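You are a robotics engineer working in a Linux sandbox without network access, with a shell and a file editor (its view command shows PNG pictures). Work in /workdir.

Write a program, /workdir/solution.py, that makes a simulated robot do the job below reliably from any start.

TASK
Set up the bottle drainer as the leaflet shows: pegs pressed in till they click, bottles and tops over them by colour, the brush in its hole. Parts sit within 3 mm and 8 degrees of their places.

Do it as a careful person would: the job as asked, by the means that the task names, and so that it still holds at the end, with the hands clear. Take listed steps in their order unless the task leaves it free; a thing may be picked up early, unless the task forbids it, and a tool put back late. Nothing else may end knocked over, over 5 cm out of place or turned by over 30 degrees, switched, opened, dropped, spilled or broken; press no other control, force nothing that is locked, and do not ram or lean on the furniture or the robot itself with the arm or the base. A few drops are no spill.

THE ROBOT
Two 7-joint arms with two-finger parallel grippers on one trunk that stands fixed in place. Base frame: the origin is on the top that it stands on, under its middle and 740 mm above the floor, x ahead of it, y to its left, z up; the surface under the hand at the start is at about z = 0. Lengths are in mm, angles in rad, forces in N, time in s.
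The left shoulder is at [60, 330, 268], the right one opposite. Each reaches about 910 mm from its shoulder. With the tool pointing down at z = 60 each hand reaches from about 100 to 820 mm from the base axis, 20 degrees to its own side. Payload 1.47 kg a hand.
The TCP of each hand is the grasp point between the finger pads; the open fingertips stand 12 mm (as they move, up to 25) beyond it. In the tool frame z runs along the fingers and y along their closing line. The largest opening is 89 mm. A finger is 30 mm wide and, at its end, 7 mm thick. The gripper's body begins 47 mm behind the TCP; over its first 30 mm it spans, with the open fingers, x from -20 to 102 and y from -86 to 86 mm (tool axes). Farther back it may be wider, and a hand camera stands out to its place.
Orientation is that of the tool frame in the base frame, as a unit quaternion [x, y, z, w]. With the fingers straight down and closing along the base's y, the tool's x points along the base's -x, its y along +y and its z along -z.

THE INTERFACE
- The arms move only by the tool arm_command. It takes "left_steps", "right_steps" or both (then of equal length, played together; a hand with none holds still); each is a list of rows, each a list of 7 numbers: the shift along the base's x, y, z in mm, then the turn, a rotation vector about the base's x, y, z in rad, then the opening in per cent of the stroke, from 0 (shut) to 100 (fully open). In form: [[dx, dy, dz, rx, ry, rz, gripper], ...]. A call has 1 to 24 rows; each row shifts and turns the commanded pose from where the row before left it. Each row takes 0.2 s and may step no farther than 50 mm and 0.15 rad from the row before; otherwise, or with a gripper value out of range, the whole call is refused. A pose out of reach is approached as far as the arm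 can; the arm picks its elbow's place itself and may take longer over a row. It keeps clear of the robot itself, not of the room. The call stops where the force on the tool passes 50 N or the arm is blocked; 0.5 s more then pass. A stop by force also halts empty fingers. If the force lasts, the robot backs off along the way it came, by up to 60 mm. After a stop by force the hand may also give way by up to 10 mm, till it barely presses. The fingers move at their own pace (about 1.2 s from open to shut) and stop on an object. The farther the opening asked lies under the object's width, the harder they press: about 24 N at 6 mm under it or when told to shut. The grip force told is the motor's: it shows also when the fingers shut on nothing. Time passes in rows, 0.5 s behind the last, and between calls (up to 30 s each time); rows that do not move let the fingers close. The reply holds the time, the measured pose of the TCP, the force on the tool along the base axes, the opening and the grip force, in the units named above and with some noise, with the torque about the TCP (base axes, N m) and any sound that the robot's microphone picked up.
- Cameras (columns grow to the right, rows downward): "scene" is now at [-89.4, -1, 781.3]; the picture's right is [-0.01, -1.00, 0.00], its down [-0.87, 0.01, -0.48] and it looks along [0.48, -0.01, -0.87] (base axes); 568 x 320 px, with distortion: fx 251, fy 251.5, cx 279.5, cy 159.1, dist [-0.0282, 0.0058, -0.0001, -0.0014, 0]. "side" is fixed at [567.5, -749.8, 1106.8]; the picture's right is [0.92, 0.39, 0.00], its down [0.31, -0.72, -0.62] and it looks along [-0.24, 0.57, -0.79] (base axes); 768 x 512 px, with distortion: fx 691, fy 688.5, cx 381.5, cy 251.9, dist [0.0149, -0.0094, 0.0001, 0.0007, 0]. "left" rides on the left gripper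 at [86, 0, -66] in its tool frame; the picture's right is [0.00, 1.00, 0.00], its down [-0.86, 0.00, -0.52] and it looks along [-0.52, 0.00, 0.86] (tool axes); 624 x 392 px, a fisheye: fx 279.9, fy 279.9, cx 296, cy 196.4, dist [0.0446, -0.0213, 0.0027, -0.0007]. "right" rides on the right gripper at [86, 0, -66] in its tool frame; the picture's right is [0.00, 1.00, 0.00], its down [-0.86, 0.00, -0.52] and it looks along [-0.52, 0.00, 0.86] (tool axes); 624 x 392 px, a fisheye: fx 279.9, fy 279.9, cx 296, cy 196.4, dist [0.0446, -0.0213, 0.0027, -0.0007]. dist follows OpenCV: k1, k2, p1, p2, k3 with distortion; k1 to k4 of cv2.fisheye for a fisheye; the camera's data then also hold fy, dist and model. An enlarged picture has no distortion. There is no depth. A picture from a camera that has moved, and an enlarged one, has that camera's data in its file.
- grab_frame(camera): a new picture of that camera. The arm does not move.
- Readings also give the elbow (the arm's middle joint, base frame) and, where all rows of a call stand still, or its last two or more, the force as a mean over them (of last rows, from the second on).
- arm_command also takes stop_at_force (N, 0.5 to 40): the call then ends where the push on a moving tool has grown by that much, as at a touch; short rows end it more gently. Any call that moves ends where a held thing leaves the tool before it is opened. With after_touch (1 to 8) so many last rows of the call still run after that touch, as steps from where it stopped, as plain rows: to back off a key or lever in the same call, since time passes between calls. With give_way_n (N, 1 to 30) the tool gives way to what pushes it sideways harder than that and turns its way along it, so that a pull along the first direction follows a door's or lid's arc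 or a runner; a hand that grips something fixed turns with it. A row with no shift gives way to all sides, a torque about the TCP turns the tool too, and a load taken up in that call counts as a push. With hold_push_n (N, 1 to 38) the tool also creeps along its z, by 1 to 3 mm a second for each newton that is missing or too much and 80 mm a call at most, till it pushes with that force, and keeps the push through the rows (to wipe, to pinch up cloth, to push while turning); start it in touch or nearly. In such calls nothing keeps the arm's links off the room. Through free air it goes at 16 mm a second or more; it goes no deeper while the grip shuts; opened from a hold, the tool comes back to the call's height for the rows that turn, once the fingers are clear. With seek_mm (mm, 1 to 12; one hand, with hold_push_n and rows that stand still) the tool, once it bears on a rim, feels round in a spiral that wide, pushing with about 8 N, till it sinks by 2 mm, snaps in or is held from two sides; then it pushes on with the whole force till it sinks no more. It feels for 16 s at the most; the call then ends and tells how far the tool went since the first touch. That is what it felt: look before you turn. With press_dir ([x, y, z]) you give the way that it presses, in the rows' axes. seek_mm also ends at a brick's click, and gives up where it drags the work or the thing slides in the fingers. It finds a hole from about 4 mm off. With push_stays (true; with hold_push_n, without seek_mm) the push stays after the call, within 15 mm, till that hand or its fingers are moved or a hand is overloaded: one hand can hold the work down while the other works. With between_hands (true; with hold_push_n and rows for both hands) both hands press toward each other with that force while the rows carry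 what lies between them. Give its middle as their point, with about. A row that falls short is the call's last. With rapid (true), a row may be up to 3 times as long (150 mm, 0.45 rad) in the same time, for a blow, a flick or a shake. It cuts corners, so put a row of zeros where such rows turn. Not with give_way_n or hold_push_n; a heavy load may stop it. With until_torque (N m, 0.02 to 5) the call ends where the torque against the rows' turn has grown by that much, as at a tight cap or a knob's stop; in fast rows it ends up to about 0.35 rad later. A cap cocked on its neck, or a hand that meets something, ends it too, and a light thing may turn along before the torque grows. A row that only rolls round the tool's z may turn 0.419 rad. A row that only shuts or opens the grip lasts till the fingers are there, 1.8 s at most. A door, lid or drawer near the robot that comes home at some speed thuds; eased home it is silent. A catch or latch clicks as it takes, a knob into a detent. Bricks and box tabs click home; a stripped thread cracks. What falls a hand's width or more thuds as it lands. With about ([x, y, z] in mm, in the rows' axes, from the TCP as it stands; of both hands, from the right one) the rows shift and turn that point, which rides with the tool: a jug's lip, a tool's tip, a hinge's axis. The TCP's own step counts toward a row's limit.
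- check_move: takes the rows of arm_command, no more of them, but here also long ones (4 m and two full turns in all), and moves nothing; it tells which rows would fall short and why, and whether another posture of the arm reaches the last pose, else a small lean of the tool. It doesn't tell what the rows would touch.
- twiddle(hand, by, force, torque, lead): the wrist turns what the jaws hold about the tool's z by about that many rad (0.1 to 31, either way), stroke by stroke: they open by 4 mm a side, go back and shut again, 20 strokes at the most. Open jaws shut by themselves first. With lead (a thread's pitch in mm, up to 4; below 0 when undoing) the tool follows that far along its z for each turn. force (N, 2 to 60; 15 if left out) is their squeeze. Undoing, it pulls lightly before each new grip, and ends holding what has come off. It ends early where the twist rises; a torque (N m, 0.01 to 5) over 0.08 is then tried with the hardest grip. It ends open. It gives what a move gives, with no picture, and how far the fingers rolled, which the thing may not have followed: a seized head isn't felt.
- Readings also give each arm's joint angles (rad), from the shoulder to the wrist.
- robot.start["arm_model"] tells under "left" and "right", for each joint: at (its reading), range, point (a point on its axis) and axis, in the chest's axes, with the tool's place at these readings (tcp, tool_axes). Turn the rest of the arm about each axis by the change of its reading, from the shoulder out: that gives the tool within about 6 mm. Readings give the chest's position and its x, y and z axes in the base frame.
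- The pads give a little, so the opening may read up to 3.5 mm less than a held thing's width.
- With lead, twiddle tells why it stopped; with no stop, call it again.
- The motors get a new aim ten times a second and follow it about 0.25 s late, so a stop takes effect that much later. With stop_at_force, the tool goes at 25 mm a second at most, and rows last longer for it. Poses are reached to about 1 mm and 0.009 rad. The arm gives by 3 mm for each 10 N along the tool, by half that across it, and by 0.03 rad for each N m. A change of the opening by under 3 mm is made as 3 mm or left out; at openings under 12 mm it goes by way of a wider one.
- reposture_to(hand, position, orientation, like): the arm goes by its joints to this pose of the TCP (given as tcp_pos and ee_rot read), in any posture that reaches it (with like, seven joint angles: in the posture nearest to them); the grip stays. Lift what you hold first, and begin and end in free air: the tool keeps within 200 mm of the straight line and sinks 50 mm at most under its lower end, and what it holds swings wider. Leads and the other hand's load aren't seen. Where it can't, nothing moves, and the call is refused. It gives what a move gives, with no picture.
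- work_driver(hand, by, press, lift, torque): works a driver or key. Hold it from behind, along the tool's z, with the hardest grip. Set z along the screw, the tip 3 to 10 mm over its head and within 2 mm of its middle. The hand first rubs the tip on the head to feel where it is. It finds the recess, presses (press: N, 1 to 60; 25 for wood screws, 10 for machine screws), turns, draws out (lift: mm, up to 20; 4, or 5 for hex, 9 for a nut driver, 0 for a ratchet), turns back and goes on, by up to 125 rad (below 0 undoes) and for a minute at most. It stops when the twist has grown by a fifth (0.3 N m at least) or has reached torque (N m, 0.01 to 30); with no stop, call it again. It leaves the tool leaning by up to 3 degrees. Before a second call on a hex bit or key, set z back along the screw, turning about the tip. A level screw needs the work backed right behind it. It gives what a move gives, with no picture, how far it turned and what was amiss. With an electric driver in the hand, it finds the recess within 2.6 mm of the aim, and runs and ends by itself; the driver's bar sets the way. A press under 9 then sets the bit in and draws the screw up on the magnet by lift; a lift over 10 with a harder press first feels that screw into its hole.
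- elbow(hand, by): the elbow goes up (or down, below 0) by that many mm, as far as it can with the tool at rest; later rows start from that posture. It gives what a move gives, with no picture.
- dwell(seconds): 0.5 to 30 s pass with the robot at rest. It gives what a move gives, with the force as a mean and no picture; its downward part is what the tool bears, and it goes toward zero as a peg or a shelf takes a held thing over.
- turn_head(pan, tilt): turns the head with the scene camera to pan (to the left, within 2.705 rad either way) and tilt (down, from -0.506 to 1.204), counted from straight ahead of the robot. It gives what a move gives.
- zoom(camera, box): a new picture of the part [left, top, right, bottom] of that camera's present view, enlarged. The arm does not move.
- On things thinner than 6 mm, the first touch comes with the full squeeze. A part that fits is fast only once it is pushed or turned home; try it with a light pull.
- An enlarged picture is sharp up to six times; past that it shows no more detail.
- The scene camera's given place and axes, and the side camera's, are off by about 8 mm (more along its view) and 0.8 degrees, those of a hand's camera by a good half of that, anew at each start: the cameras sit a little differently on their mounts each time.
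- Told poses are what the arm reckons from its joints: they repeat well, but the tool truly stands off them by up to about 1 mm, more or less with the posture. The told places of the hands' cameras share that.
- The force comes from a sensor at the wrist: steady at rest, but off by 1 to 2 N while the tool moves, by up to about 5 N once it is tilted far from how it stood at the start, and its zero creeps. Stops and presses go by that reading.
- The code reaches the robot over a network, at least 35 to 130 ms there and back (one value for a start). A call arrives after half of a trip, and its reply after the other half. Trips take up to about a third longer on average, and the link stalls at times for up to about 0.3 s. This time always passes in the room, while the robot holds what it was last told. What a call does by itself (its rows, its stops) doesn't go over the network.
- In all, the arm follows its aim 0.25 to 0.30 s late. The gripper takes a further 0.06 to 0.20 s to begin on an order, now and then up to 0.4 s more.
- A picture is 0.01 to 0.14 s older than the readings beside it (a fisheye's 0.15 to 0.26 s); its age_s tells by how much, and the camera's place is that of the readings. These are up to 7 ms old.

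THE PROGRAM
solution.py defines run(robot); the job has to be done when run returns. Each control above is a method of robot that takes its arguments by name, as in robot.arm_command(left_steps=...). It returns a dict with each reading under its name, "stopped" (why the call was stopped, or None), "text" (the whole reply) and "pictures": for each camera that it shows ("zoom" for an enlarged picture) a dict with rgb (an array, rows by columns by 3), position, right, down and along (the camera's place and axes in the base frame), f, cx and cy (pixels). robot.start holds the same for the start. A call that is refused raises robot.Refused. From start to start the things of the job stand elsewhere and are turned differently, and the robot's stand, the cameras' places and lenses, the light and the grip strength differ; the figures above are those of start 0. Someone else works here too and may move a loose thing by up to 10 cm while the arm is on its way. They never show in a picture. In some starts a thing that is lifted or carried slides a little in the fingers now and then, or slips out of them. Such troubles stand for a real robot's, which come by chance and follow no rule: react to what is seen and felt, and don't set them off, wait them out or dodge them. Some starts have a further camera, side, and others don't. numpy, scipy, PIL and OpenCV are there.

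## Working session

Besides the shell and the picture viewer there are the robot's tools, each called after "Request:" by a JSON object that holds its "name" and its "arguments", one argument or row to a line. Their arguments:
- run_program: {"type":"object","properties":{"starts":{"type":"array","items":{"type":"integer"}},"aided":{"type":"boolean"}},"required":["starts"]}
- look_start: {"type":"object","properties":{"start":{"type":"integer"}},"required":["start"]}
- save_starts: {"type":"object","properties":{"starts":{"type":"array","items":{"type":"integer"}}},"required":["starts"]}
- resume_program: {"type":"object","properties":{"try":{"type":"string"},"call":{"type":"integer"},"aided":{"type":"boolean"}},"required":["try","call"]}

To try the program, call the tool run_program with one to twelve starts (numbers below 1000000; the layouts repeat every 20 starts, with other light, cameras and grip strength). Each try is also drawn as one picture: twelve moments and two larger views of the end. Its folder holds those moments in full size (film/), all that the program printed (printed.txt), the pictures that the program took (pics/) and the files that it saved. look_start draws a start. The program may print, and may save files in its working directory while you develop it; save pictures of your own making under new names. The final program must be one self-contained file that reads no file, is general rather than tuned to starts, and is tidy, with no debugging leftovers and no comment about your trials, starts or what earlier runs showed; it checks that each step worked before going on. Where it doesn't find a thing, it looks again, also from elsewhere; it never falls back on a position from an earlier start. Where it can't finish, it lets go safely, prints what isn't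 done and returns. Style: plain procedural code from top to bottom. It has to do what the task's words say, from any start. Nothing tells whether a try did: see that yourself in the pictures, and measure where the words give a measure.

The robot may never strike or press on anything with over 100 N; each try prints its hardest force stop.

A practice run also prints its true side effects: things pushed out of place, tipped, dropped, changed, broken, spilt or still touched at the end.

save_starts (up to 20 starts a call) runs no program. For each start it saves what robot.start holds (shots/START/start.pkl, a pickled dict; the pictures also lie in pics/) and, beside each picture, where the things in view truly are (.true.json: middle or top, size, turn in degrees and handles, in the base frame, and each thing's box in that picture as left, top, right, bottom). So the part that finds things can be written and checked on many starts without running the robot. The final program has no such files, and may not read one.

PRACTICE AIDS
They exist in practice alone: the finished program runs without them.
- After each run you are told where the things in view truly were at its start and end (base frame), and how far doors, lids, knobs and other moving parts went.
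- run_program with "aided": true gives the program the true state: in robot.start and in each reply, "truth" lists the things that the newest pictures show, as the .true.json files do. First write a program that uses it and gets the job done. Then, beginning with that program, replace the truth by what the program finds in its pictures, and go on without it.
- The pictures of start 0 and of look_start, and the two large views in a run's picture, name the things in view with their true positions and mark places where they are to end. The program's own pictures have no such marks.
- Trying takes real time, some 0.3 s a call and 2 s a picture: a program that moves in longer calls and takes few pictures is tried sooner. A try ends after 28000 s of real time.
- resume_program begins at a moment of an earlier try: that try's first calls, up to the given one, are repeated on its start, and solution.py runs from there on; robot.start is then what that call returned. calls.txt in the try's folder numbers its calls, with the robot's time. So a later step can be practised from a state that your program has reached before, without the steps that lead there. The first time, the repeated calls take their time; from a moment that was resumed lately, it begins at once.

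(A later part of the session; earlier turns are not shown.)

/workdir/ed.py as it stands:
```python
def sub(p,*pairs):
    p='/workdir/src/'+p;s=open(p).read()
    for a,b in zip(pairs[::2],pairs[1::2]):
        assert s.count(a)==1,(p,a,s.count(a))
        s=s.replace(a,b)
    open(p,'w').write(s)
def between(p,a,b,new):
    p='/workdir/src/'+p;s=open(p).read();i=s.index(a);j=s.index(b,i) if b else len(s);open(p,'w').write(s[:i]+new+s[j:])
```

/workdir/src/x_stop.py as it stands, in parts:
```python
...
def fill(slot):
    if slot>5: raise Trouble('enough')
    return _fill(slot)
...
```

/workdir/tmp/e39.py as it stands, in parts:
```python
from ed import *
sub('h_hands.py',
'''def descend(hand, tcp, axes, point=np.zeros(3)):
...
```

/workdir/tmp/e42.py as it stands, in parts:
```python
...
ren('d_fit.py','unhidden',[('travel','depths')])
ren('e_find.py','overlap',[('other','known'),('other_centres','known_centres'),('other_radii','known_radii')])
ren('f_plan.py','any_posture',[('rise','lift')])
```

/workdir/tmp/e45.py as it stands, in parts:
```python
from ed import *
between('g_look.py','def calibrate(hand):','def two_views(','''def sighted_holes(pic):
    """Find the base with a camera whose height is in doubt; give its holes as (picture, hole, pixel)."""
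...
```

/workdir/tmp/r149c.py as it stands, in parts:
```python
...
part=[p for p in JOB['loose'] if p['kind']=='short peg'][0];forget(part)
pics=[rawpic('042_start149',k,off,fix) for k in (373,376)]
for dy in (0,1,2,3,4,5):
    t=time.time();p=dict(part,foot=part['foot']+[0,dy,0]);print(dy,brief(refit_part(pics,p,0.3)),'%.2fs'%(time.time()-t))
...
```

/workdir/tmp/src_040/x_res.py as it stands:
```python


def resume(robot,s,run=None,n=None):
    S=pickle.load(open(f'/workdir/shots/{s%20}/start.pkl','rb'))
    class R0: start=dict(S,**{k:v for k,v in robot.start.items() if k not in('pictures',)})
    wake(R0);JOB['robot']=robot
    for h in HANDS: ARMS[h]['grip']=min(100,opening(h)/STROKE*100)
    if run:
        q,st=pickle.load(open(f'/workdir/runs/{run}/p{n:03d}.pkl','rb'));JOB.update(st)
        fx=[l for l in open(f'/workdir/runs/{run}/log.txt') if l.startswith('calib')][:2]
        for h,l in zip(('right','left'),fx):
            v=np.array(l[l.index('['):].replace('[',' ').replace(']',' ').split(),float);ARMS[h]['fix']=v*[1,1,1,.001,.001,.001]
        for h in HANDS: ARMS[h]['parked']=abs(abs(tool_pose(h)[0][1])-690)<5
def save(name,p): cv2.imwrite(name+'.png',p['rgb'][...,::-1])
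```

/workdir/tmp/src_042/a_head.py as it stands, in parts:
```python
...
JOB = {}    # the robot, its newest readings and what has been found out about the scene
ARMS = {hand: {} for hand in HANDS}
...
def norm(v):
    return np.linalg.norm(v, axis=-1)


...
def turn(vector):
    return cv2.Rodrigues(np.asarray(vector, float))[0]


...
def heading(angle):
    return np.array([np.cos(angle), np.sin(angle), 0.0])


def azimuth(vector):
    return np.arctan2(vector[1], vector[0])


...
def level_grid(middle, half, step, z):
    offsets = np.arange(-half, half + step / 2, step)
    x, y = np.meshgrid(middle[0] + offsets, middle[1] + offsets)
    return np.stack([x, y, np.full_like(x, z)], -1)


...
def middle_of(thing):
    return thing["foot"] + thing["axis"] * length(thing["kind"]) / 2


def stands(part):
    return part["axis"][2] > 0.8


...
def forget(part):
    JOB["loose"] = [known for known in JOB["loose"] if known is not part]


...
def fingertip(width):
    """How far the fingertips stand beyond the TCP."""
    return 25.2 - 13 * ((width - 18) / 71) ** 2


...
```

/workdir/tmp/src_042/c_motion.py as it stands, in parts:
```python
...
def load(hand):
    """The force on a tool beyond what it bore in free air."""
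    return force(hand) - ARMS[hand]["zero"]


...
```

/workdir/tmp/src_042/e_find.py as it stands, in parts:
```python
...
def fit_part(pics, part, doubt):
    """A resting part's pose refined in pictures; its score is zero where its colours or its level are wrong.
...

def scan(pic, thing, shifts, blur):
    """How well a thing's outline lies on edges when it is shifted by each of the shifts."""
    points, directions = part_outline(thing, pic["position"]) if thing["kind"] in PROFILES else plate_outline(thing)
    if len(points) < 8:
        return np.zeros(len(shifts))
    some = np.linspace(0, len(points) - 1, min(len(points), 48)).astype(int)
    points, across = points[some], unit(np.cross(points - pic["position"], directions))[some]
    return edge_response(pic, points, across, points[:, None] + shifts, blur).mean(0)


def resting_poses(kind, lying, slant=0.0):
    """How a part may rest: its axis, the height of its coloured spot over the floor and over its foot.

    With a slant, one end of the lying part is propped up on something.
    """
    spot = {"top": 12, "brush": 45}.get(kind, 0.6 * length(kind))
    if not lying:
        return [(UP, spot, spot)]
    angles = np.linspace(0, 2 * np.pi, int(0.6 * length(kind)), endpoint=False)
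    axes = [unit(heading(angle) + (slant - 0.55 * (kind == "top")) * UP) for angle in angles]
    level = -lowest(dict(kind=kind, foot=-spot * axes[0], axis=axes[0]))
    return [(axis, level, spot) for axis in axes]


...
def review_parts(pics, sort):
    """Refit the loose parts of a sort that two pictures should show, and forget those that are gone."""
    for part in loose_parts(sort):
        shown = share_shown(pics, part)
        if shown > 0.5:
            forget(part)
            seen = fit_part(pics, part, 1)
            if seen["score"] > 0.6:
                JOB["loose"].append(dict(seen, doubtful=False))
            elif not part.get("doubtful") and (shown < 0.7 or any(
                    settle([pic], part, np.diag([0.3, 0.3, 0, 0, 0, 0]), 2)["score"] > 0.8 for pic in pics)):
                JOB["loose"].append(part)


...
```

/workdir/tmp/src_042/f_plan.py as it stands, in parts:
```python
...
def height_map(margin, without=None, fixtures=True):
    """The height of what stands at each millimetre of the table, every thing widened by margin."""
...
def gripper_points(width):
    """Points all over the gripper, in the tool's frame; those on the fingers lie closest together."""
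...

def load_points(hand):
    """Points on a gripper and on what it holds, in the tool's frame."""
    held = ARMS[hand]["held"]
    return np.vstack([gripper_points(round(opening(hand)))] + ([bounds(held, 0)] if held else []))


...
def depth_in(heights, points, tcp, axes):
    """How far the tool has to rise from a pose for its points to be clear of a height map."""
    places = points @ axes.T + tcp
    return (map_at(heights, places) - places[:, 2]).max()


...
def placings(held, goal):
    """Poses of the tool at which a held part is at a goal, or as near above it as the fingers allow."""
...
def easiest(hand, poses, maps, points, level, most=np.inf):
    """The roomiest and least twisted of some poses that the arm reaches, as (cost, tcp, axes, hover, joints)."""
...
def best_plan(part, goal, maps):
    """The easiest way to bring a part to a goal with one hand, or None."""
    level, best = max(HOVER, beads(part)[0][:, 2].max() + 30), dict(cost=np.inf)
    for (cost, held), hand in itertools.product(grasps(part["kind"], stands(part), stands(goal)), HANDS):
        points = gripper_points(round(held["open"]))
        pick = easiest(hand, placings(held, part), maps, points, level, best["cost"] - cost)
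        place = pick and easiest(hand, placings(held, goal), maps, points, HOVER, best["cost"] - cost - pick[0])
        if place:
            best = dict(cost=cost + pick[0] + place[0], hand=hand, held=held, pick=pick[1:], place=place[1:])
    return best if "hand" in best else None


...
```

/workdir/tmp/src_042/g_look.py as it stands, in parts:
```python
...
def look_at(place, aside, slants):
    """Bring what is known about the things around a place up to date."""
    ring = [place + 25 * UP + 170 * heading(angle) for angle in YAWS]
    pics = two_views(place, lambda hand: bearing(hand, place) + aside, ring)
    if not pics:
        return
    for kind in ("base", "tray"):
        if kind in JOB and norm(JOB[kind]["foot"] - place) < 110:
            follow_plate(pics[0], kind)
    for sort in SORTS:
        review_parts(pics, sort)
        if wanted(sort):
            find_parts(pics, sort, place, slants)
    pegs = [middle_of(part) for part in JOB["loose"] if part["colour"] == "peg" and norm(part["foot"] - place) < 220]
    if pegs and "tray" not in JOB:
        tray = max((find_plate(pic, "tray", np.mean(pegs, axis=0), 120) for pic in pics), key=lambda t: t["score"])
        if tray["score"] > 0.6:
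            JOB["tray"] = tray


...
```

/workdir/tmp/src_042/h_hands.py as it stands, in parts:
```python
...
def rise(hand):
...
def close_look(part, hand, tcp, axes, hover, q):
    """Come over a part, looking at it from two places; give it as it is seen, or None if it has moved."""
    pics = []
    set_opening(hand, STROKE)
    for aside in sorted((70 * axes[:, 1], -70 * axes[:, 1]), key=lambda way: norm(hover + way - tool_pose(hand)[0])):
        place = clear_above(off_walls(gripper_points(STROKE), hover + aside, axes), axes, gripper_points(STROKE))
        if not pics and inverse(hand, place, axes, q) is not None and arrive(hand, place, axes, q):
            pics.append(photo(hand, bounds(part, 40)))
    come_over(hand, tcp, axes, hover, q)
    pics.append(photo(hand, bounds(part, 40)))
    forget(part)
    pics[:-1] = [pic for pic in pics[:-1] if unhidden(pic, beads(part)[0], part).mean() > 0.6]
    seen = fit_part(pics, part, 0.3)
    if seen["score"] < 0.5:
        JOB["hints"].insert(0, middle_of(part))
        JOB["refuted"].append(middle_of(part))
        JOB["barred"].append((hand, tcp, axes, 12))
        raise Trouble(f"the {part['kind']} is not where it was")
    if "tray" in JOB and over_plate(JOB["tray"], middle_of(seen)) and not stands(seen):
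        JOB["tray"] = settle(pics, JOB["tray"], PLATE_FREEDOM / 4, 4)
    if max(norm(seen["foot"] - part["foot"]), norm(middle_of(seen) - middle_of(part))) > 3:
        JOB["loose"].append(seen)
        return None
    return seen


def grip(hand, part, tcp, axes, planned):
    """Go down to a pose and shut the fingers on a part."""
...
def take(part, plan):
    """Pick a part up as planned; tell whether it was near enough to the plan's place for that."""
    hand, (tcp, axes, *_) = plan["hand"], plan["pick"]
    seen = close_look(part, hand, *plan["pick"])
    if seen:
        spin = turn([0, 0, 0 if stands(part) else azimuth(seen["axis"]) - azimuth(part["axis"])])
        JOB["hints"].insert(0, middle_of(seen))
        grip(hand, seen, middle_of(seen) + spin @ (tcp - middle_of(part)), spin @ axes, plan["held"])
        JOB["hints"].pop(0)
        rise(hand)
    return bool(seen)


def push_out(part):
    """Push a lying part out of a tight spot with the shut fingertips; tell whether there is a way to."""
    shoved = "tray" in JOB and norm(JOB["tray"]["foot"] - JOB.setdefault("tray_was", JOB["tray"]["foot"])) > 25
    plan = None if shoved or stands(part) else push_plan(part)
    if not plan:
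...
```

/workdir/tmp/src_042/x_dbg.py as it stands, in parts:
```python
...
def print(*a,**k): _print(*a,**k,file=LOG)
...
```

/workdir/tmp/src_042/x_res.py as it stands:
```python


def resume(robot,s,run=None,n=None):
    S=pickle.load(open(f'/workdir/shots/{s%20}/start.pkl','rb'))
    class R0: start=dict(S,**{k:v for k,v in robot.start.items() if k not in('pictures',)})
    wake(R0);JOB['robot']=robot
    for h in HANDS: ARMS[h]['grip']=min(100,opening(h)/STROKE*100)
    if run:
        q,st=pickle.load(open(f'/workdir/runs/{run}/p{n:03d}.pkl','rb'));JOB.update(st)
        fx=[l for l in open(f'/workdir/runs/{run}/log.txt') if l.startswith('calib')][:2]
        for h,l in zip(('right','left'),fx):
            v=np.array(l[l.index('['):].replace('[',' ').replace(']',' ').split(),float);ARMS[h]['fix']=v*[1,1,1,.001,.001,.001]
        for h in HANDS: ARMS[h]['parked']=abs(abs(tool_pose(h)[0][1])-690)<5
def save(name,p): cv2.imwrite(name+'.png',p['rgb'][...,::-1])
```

```bash
cd /workdir && ./py - <<'EOF'
from ed import *
sub('h_hands.py','''    seen = fit_part(pics, part, 0.3)
    if seen["score"] < 0.5:''','''    seen = refit_part(pics, part, 0.3)
    if seen["score"] < 0.5:''')
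sub('e_find.py','''def scan(pic, thing, shifts, blur):''','''def refit_part(pics, part, doubt):
    """The same for a known part; a weak fit may have caught on a neighbour's edge, and is begun again beside it."""
    fits = [fit_part(pics, part, doubt)]
    if fits[0]["score"] < 0.85:
        fits += [fit_part(pics, dict(part, foot=part["foot"] + 4 * heading(angle)), doubt)
                 for angle in np.arange(6) * np.pi / 3]
    return max(fits, key=lambda fit: fit["score"])


def scan(pic, thing, shifts, blur):''')
sub('e_find.py','''            seen = fit_part(pics, part, 1)''','''            seen = refit_part(pics, part, 1)''')
sub('g_look.py','''    for kind in ("base", "tray"):
        if kind in JOB and norm(JOB[kind]["foot"] - place) < 110:''','''    for kind, near in (("base", 110), ("tray", 175)):
        if kind in JOB and norm(JOB[kind]["foot"] - place) < near:''')
sub('h_hands.py','''    seen = close_look(part, hand, *plan["pick"])
    if seen:
        spin = turn([0, 0, 0 if stands(part) else azimuth(seen["axis"]) - azimuth(part["axis"])])
        JOB["hints"].insert(0, middle_of(seen))
        grip(hand, seen, middle_of(seen) + spin @ (tcp - middle_of(part)), spin @ axes, plan["held"])
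        JOB["hints"].pop(0)
        rise(hand)
    return bool(seen)
''','''    seen = close_look(part, hand, *plan["pick"])
    if not seen:
        return False
    spin = turn([0, 0, 0 if stands(part) else azimuth(seen["axis"]) - azimuth(part["axis"])])
    tcp, axes = middle_of(seen) + spin @ (tcp - middle_of(part)), spin @ axes
    if depth_in(height_map(0), gripper_points(round(plan["held"]["open"])), tcp, axes) > 1.5:
        JOB["loose"].append(seen)
        return False
    JOB["hints"].insert(0, middle_of(seen))
    grip(hand, seen, tcp, axes, plan["held"])
    JOB["hints"].pop(0)
    rise(hand)
    return True
''')
EOF
time ./py tmp/r149c.py
```

```text
0 pe short peg m[185.6 411.2  10.9] a[99. 15.  0.] s0.91 0.20s
1 pe short peg m[185.6 411.2  10.9] a[99. 15.  0.] s0.91 0.72s
2 pe short peg m[185.6 411.2  10.9] a[99. 15.  0.] s0.91 0.50s
3 pe short peg m[185.6 411.2  10.9] a[99. 15.  0.] s0.91 0.46s
4 pe short peg m[185.  413.6  10.9] a[95. 32.  0.] s0.65 0.48s
5 pe short peg m[184.9 414.   10.9] a[94. 33.  1.] s0.65 0.47s
(400, 403) True  tray m[303.3 351.    0. ] a[ 25. -97.   0.] s0.99
    pe short peg m[185.  413.3  11. ] a[97. 24.  1.] s0.82
    local [-89.53 -99.37  11.01] direct None relay left cost 5.8 open 45 yaw -76 tilt 40 push None
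  close pe short peg m[184.8 413.1  11. ] a[97. 25. -1.] s0.91  tray m[303.4 349.9   0. ] a[ 25. -97.   0.] s1.00
    local [-90.42 -99.45  11.  ] direct left cost 3.8 open 23 yaw 15 tilt -38 relay left cost 5.3 open 23 yaw 15 tilt -20 push None
(427, 430) True  tray m[302.5 349.1   0. ] a[ 24. -97.   0.] s0.99
    pe short peg m[184.7 412.2  11. ] a[97. 23.  0.] s0.82
    local [-89.58 -99.17  10.99] direct None relay left cost 5.5 open 49 yaw -77 tilt 40 push None
  close pe short peg m[184.9 411.9  10.9] a[97. 24.  0.] s0.90  tray m[302.9 348.3   0. ] a[ 24. -97.   0.] s0.97
    local [-90.05 -99.3   10.93] direct left cost 3.8 open 23 yaw 14 tilt -38 relay left cost 4.5 open 23 yaw 14 tilt -20 push None
(455, 458) True  tray m[300.4 349.8   0. ] a[ 24. -97.   0.] s0.99
    pe short peg m[178.3 411.2  11. ] a[97. 23.  1.] s0.83
    local [ -89.37 -103.37   10.98] direct None relay left cost 5.8 open 45 yaw -77 tilt 40 push None
  close pe short peg m[178.3 411.   11. ] a[97. 24. -1.] s0.92  tray m[300.8 348.8   0. ] a[ 25. -97.   0.] s0.99
    local [ -90.39 -103.52   11.  ] direct left cost 3.8 open 23 yaw 14 tilt -38 relay left cost 4.5 open 23 yaw 14 tilt -21 push None
(483, 486) True  tray m[301.  348.6   0. ] a[ 25. -97.   0.] s0.99
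    pe short peg m[178.8 409.3  11. ] a[97. 24.  0.] s0.82
    local [ -89.   -103.46   10.96] direct None relay left cost 7.1 open 43 yaw -76 tilt 40 push None
real	1m42.952s
user	1m40.647s
sys	0m1.253s
```

```bash
cd /workdir && ./py - <<'EOF'
from ed import *
between('e_find.py','def refit_part(','def scan(','')
sub('e_find.py','''def resting_poses(kind, lying, slant=0.0):''','''def refit_part(pics, part, doubt):
    """Fit a known part anew; a weak fit may have caught on a neighbour's edge, and is begun again at the best shift."""
    fits, shifts = [fit_part(pics, part, doubt)], level_grid([0, 0], 8, 1, 0).reshape(-1, 3)
    if fits[0]["score"] < 0.85:
        shift = shifts[sum(scan(pic, part, shifts, 1.0) for pic in pics).argmax()]
        fits.append(fit_part(pics, dict(part, foot=part["foot"] + shift), doubt))
    return max(fits, key=lambda fit: fit["score"])


def resting_poses(kind, lying, slant=0.0):''')
sub('f_plan.py','''def load_points(hand):''','''def grasp_points(held):
    """Points on the gripper that is open for a part, and on its fingertips where they are to shut on it."""
    shut = gripper_points(round(held["span"]))
    return np.vstack([gripper_points(round(held["open"])), shut[shut[:, 2] > fingertip(held["span"]) - 12]])


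def load_points(hand):''',
'''        pick = easiest(hand, placings(held, part), maps, points, level, best["cost"] - cost)''',
'''        pick = easiest(hand, placings(held, part), maps, grasp_points(held), level, best["cost"] - cost)''')
sub('h_hands.py','''gripper_points(round(plan["held"]["open"])), tcp, axes) > 1.5''','''grasp_points(plan["held"]), tcp, axes) > 1.5''')
EOF
sed -i 's/for dy in (0,1,2,3,4,5):/for dy in (-9,-7,0,1,2,3,4,5,6):/' tmp/r149c.py; time ./py tmp/r149c.py
```

```text
-9 pe short peg m[185.6 411.2  10.9] a[99. 15.  0.] s0.91 0.32s
-7 pe short peg m[185.6 411.2  10.9] a[99. 15.  0.] s0.91 0.11s
0 pe short peg m[185.6 411.2  10.9] a[99. 15.  0.] s0.91 0.12s
1 pe short peg m[185.6 411.2  10.9] a[99. 15.  0.] s0.91 0.33s
2 pe short peg m[185.6 411.2  10.9] a[99. 15.  0.] s0.91 0.15s
3 pe short peg m[185.6 411.2  10.9] a[99. 15.  0.] s0.91 0.15s
4 pe short peg m[185.6 411.2  10.9] a[99. 15.  0.] s0.91 0.15s
5 pe short peg m[185.6 411.2  10.9] a[99. 15.  0.] s0.91 0.15s
6 pe short peg m[185.6 411.2  10.9] a[99. 15.  0.] s0.91 0.16s
(400, 403) True  tray m[303.3 351.    0. ] a[ 25. -97.   0.] s0.99
    pe short peg m[185.  413.3  11. ] a[97. 24.  1.] s0.82
    local [-89.53 -99.37  11.01] direct None relay left cost 5.8 open 45 yaw -76 tilt 40 push None
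  close pe short peg m[184.8 413.1  11. ] a[97. 25. -1.] s0.91  tray m[303.4 349.9   0. ] a[ 25. -97.   0.] s1.00
    local [-90.42 -99.45  11.  ] direct None relay left cost 7.0 open 49 yaw -75 tilt 40 push None
(427, 430) True  tray m[302.5 349.1   0. ] a[ 24. -97.   0.] s0.99
    pe short peg m[184.7 412.2  11. ] a[97. 23.  0.] s0.82
    local [-89.58 -99.17  10.99] direct None relay left cost 5.5 open 49 yaw -77 tilt 40 push None
  close pe short peg m[184.9 411.9  10.9] a[97. 24.  0.] s0.90  tray m[302.9 348.3   0. ] a[ 24. -97.   0.] s0.97
    local [-90.05 -99.3   10.93] direct None relay left cost 7.0 open 49 yaw -76 tilt 40 push None
(455, 458) True  tray m[300.4 349.8   0. ] a[ 24. -97.   0.] s0.99
    pe short peg m[178.3 411.2  11. ] a[97. 23.  1.] s0.83
    local [ -89.37 -103.37   10.98] direct None relay left cost 5.8 open 45 yaw -77 tilt 40 push None
  close pe short peg m[178.3 411.   11. ] a[97. 24. -1.] s0.92  tray m[300.8 348.8   0. ] a[ 25. -97.   0.] s0.99
    local [ -90.39 -103.52   11.  ] direct None relay left cost 7.3 open 45 yaw -76 tilt 40 push None
(483, 486) True  tray m[301.  348.6   0. ] a[ 25. -97.   0.] s0.99
    pe short peg m[178.8 409.3  11. ] a[97. 24.  0.] s0.82
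    local [ -89.   -103.46   10.96] direct None relay left cost 7.1 open 43 yaw -76 tilt 40 push None
real	1m41.208s
user	1m40.195s
sys	0m1.028s
```

```bash
cd /workdir && ./py -c "
import pickle;print(pickle.load(open('tmp/r149.pkl','rb'))[2])" && cat > src/x9.py <<'EOF'
def run(robot):
    resume(robot,149,'043_start149',pickle.load(open('/workdir/tmp/r149.pkl','rb'))[2])
    ARMS['right']['parked']=True
    p=[p for p in JOB['loose'] if p['kind']=='short peg'][0];forget(p);JOB['hints']=[middle_of(p)]
    print(fill(5))
EOF
./build.sh src/x_dbg.py src/x_res.py src/x9.py; sed -n 448,452p runs/042_start149/calls.txt
```

```text
36
448 774.2 s check_move
449 778.4 s arm_command
450 778.5 s zoom
451 794.5 s arm_command
452 794.6 s check_move
```

Request:
{"name": "resume_program", "arguments": {
  "try": "042_start149",
  "call": 450,
  "aided": true
}}

```text
start 149: the program ran to its end; ended at 965 s after 124 calls; force stops 0; side effects: none; picture: runs/044_start149/film.png
truly, at the start (base frame, mm): drainer base middle [262.0, 77.0, 14.0], turned 15.0 degrees; pink baby bottle middle [303.0, -286.0, 57.0], turned -87.0 degrees; pink bottle top middle [387.0, -194.0, 30.0], turned -87.0 degrees; green baby bottle middle [391.0, -282.0, 57.0], turned -87.0 degrees; green bottle top middle [116.0, -246.0, 26.0], turned 12.0 degrees; blue baby bottle middle [195.0, -315.0, 57.0], turned -111.0 degrees; blue bottle top middle [299.0, -198.0, 30.0], turned -87.0 degrees; teat brush middle [389.0, 352.0, 79.0], turned -82.0 degrees; long peg middle [297.0, 395.0, 54.0], turned -82.0 degrees; long peg middle [305.0, 340.0, 54.0], turned -82.0 degrees; long peg middle [312.0, 286.0, 54.0], turned -82.0 degrees; short peg middle [186.0, 412.0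, 11.0], turned -171.0 degrees; short peg middle [237.0, 354.0, 11.0], turned -135.0 degrees; short peg middle [223.0, 274.0, 24.0], turned -82.0 degrees; drainer leaflet middle [560.0, 24.0, 133.0], turned -90.0 degrees; cream tray middle [301.0, -242.0, 6.0], turned -87.0 degrees
truly, at the end (base frame, mm): drainer base middle [259.0, 80.0, 14.0], turned 14.0 degrees; pink baby bottle middle [303.0, -286.0, 57.0], turned -87.0 degrees; pink bottle top middle [387.0, -194.0, 30.0], turned -87.0 degrees; green baby bottle middle [391.0, -282.0, 57.0], turned -87.0 degrees; green bottle top middle [116.0, -246.0, 26.0], turned 12.0 degrees; blue baby bottle middle [195.0, -315.0, 57.0], turned -111.0 degrees; blue bottle top middle [299.0, -198.0, 30.0], turned -87.0 degrees; teat brush middle [394.0, 370.0, 79.0], turned -77.0 degrees; long peg middle [222.0, 108.0, 64.0], turned 174.0 degrees; long peg middle [299.0, 128.0, 63.0], turned -80.0 degrees; long peg middle [144.0, 89.0, 63.0], turned -84.0 degrees; short peg middle [318.0, 54.0, 33.0], turned -137.0 degrees; short peg middle [240.0, 34.0, 34.0], turned 0.0 degrees; short peg middle [163.0, 15.0, 34.0], turned -87.0 degrees; drainer leaflet middle [560.0, 24.0, 133.0], turned -90.0 degrees; grey tray middle [302.0, 347.0, 13.0], turned -76.0 degrees
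```

```bash
cd /workdir; grep -E "PLAN|shut|grip |push_|^short|fill|lower| ! |^True|^False" runs/044_start149/log.txt | cut -c1-260
```

```text
  788 #6 PLAN pe short peg m[179.4 409.6  12.4] a[97. 24.  4.] s0.84 left cost 5.8 w45 pick ([178.1 410.9  34.3],yaw-76/t40) place ([344.5 417.5  32.8],yaw-46/t40) station pe short peg m[345.6 416.4  10.9] a[72. 70.  0.] s0.84
  835 #27 shut 40.0
  835 #27 grip (left,pe short peg m[179.2 409.1  11.2] a[97. 25.  4.] s0.91,[177.9 410.4  33.1],yaw-76/t40, short peg m[-12.9   0.   17.8] a[   0. -100.    0.] s0.00) -> None
  852 #38   ! None stopped in row 6 (left hand): the force on the tool changed by as much as was asked; the c [344.1 417.6  34. ] [ 0.7 -2.   0.1]
  855 #39 lower (left,pe short peg m[345.6 416.4  10.9] a[72. 70.  0.] s0.84) -> -0.4
  861 #43 PLAN pe short peg m[345.6 416.5  10.5] a[71. 70.  0.] s1.00 left cost 1.0 w23 pick ([356.  426.7  33.7],yaw44/t-38) place ([297.3  42.2  54.9],yaw30/t52) 
  890 #60 shut 13.5
  890 #60 grip (left,pe short peg m[346.  416.3  11. ] a[71. 71.  0.] s0.92,[356.3 426.6  34.2],yaw45/t-38, short peg m[ 2.6  0.  27.1] a[ 79.  -0. -61.] s0.00) -> None
  924 #89 lower (left,pe short peg m[317.1  53.7  33. ] a[  0.   0. 100.] s0.00,True) -> 7.5
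  939 #98 shut 0.0
  960 #120   ! snap None [318.9  53.   77.1] [ 0.4 -0.3 11.9]
  965 #124 fill (5) -> True
True
```

```bash
cd /workdir && for r in 027 029 032 037 040 042; do cat runs/${r}_*/printed.txt runs/${r}_*/log.txt 2>/dev/null | grep -E "^(short|long|pink|green|blue|yellow|While|Stopped)" | sed -E 's/^[^:]*: //' | sort | uniq -c | sort -rn | sed "s/^/$r /"; done; cp -r src tmp/src_045; ./build.sh src/x_dbg.py
```

```text
027       4 the short peg cannot be carried there
027       2 the top does not go into its place
027       2 the short peg is not where it was
027       1 the left hand does not get over that place
027       1 the fingers met something on their way to the short peg
027       1 the fingers did not shut on the top
027       1 the fingers did not shut on the short peg
029      39 there is no way to take the long peg
029      15 the fingers met something on their way to the short peg
029      12 the long peg is not where it was
029       3 the fingers met something on their way to the top
029       1 the short peg slipped out of the fingers
029       1 the long peg slipped out of the fingers
029       1 the fingers did not shut on the top
032       4 the short peg cannot be carried there
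032       1 the right hand does not get over that place
032       1 the fingers met something on their way to the short peg
032       1 the fingers did not shut on the top
032       1 reposture_to was refused: it found no way there; nothing moved
037       7 the short peg cannot be carried there
037       4 the fingers met something on their way to the short peg
037       1 the short peg is not where it was
037       1 the fingers did not shut on the short peg
040       4 the short peg cannot be carried there
040       3 the right hand does not get over that place
040       2 the fingers met something on their way to the short peg
040       2 the fingers did not shut on the top
042      15 there is no way to take the short peg
042       4 the fingers did not shut on the short peg
042       2 the right hand does not get over that place
042       1 the fingers met something on their way to the top
042       1 the fingers met something on their way to the short peg
```

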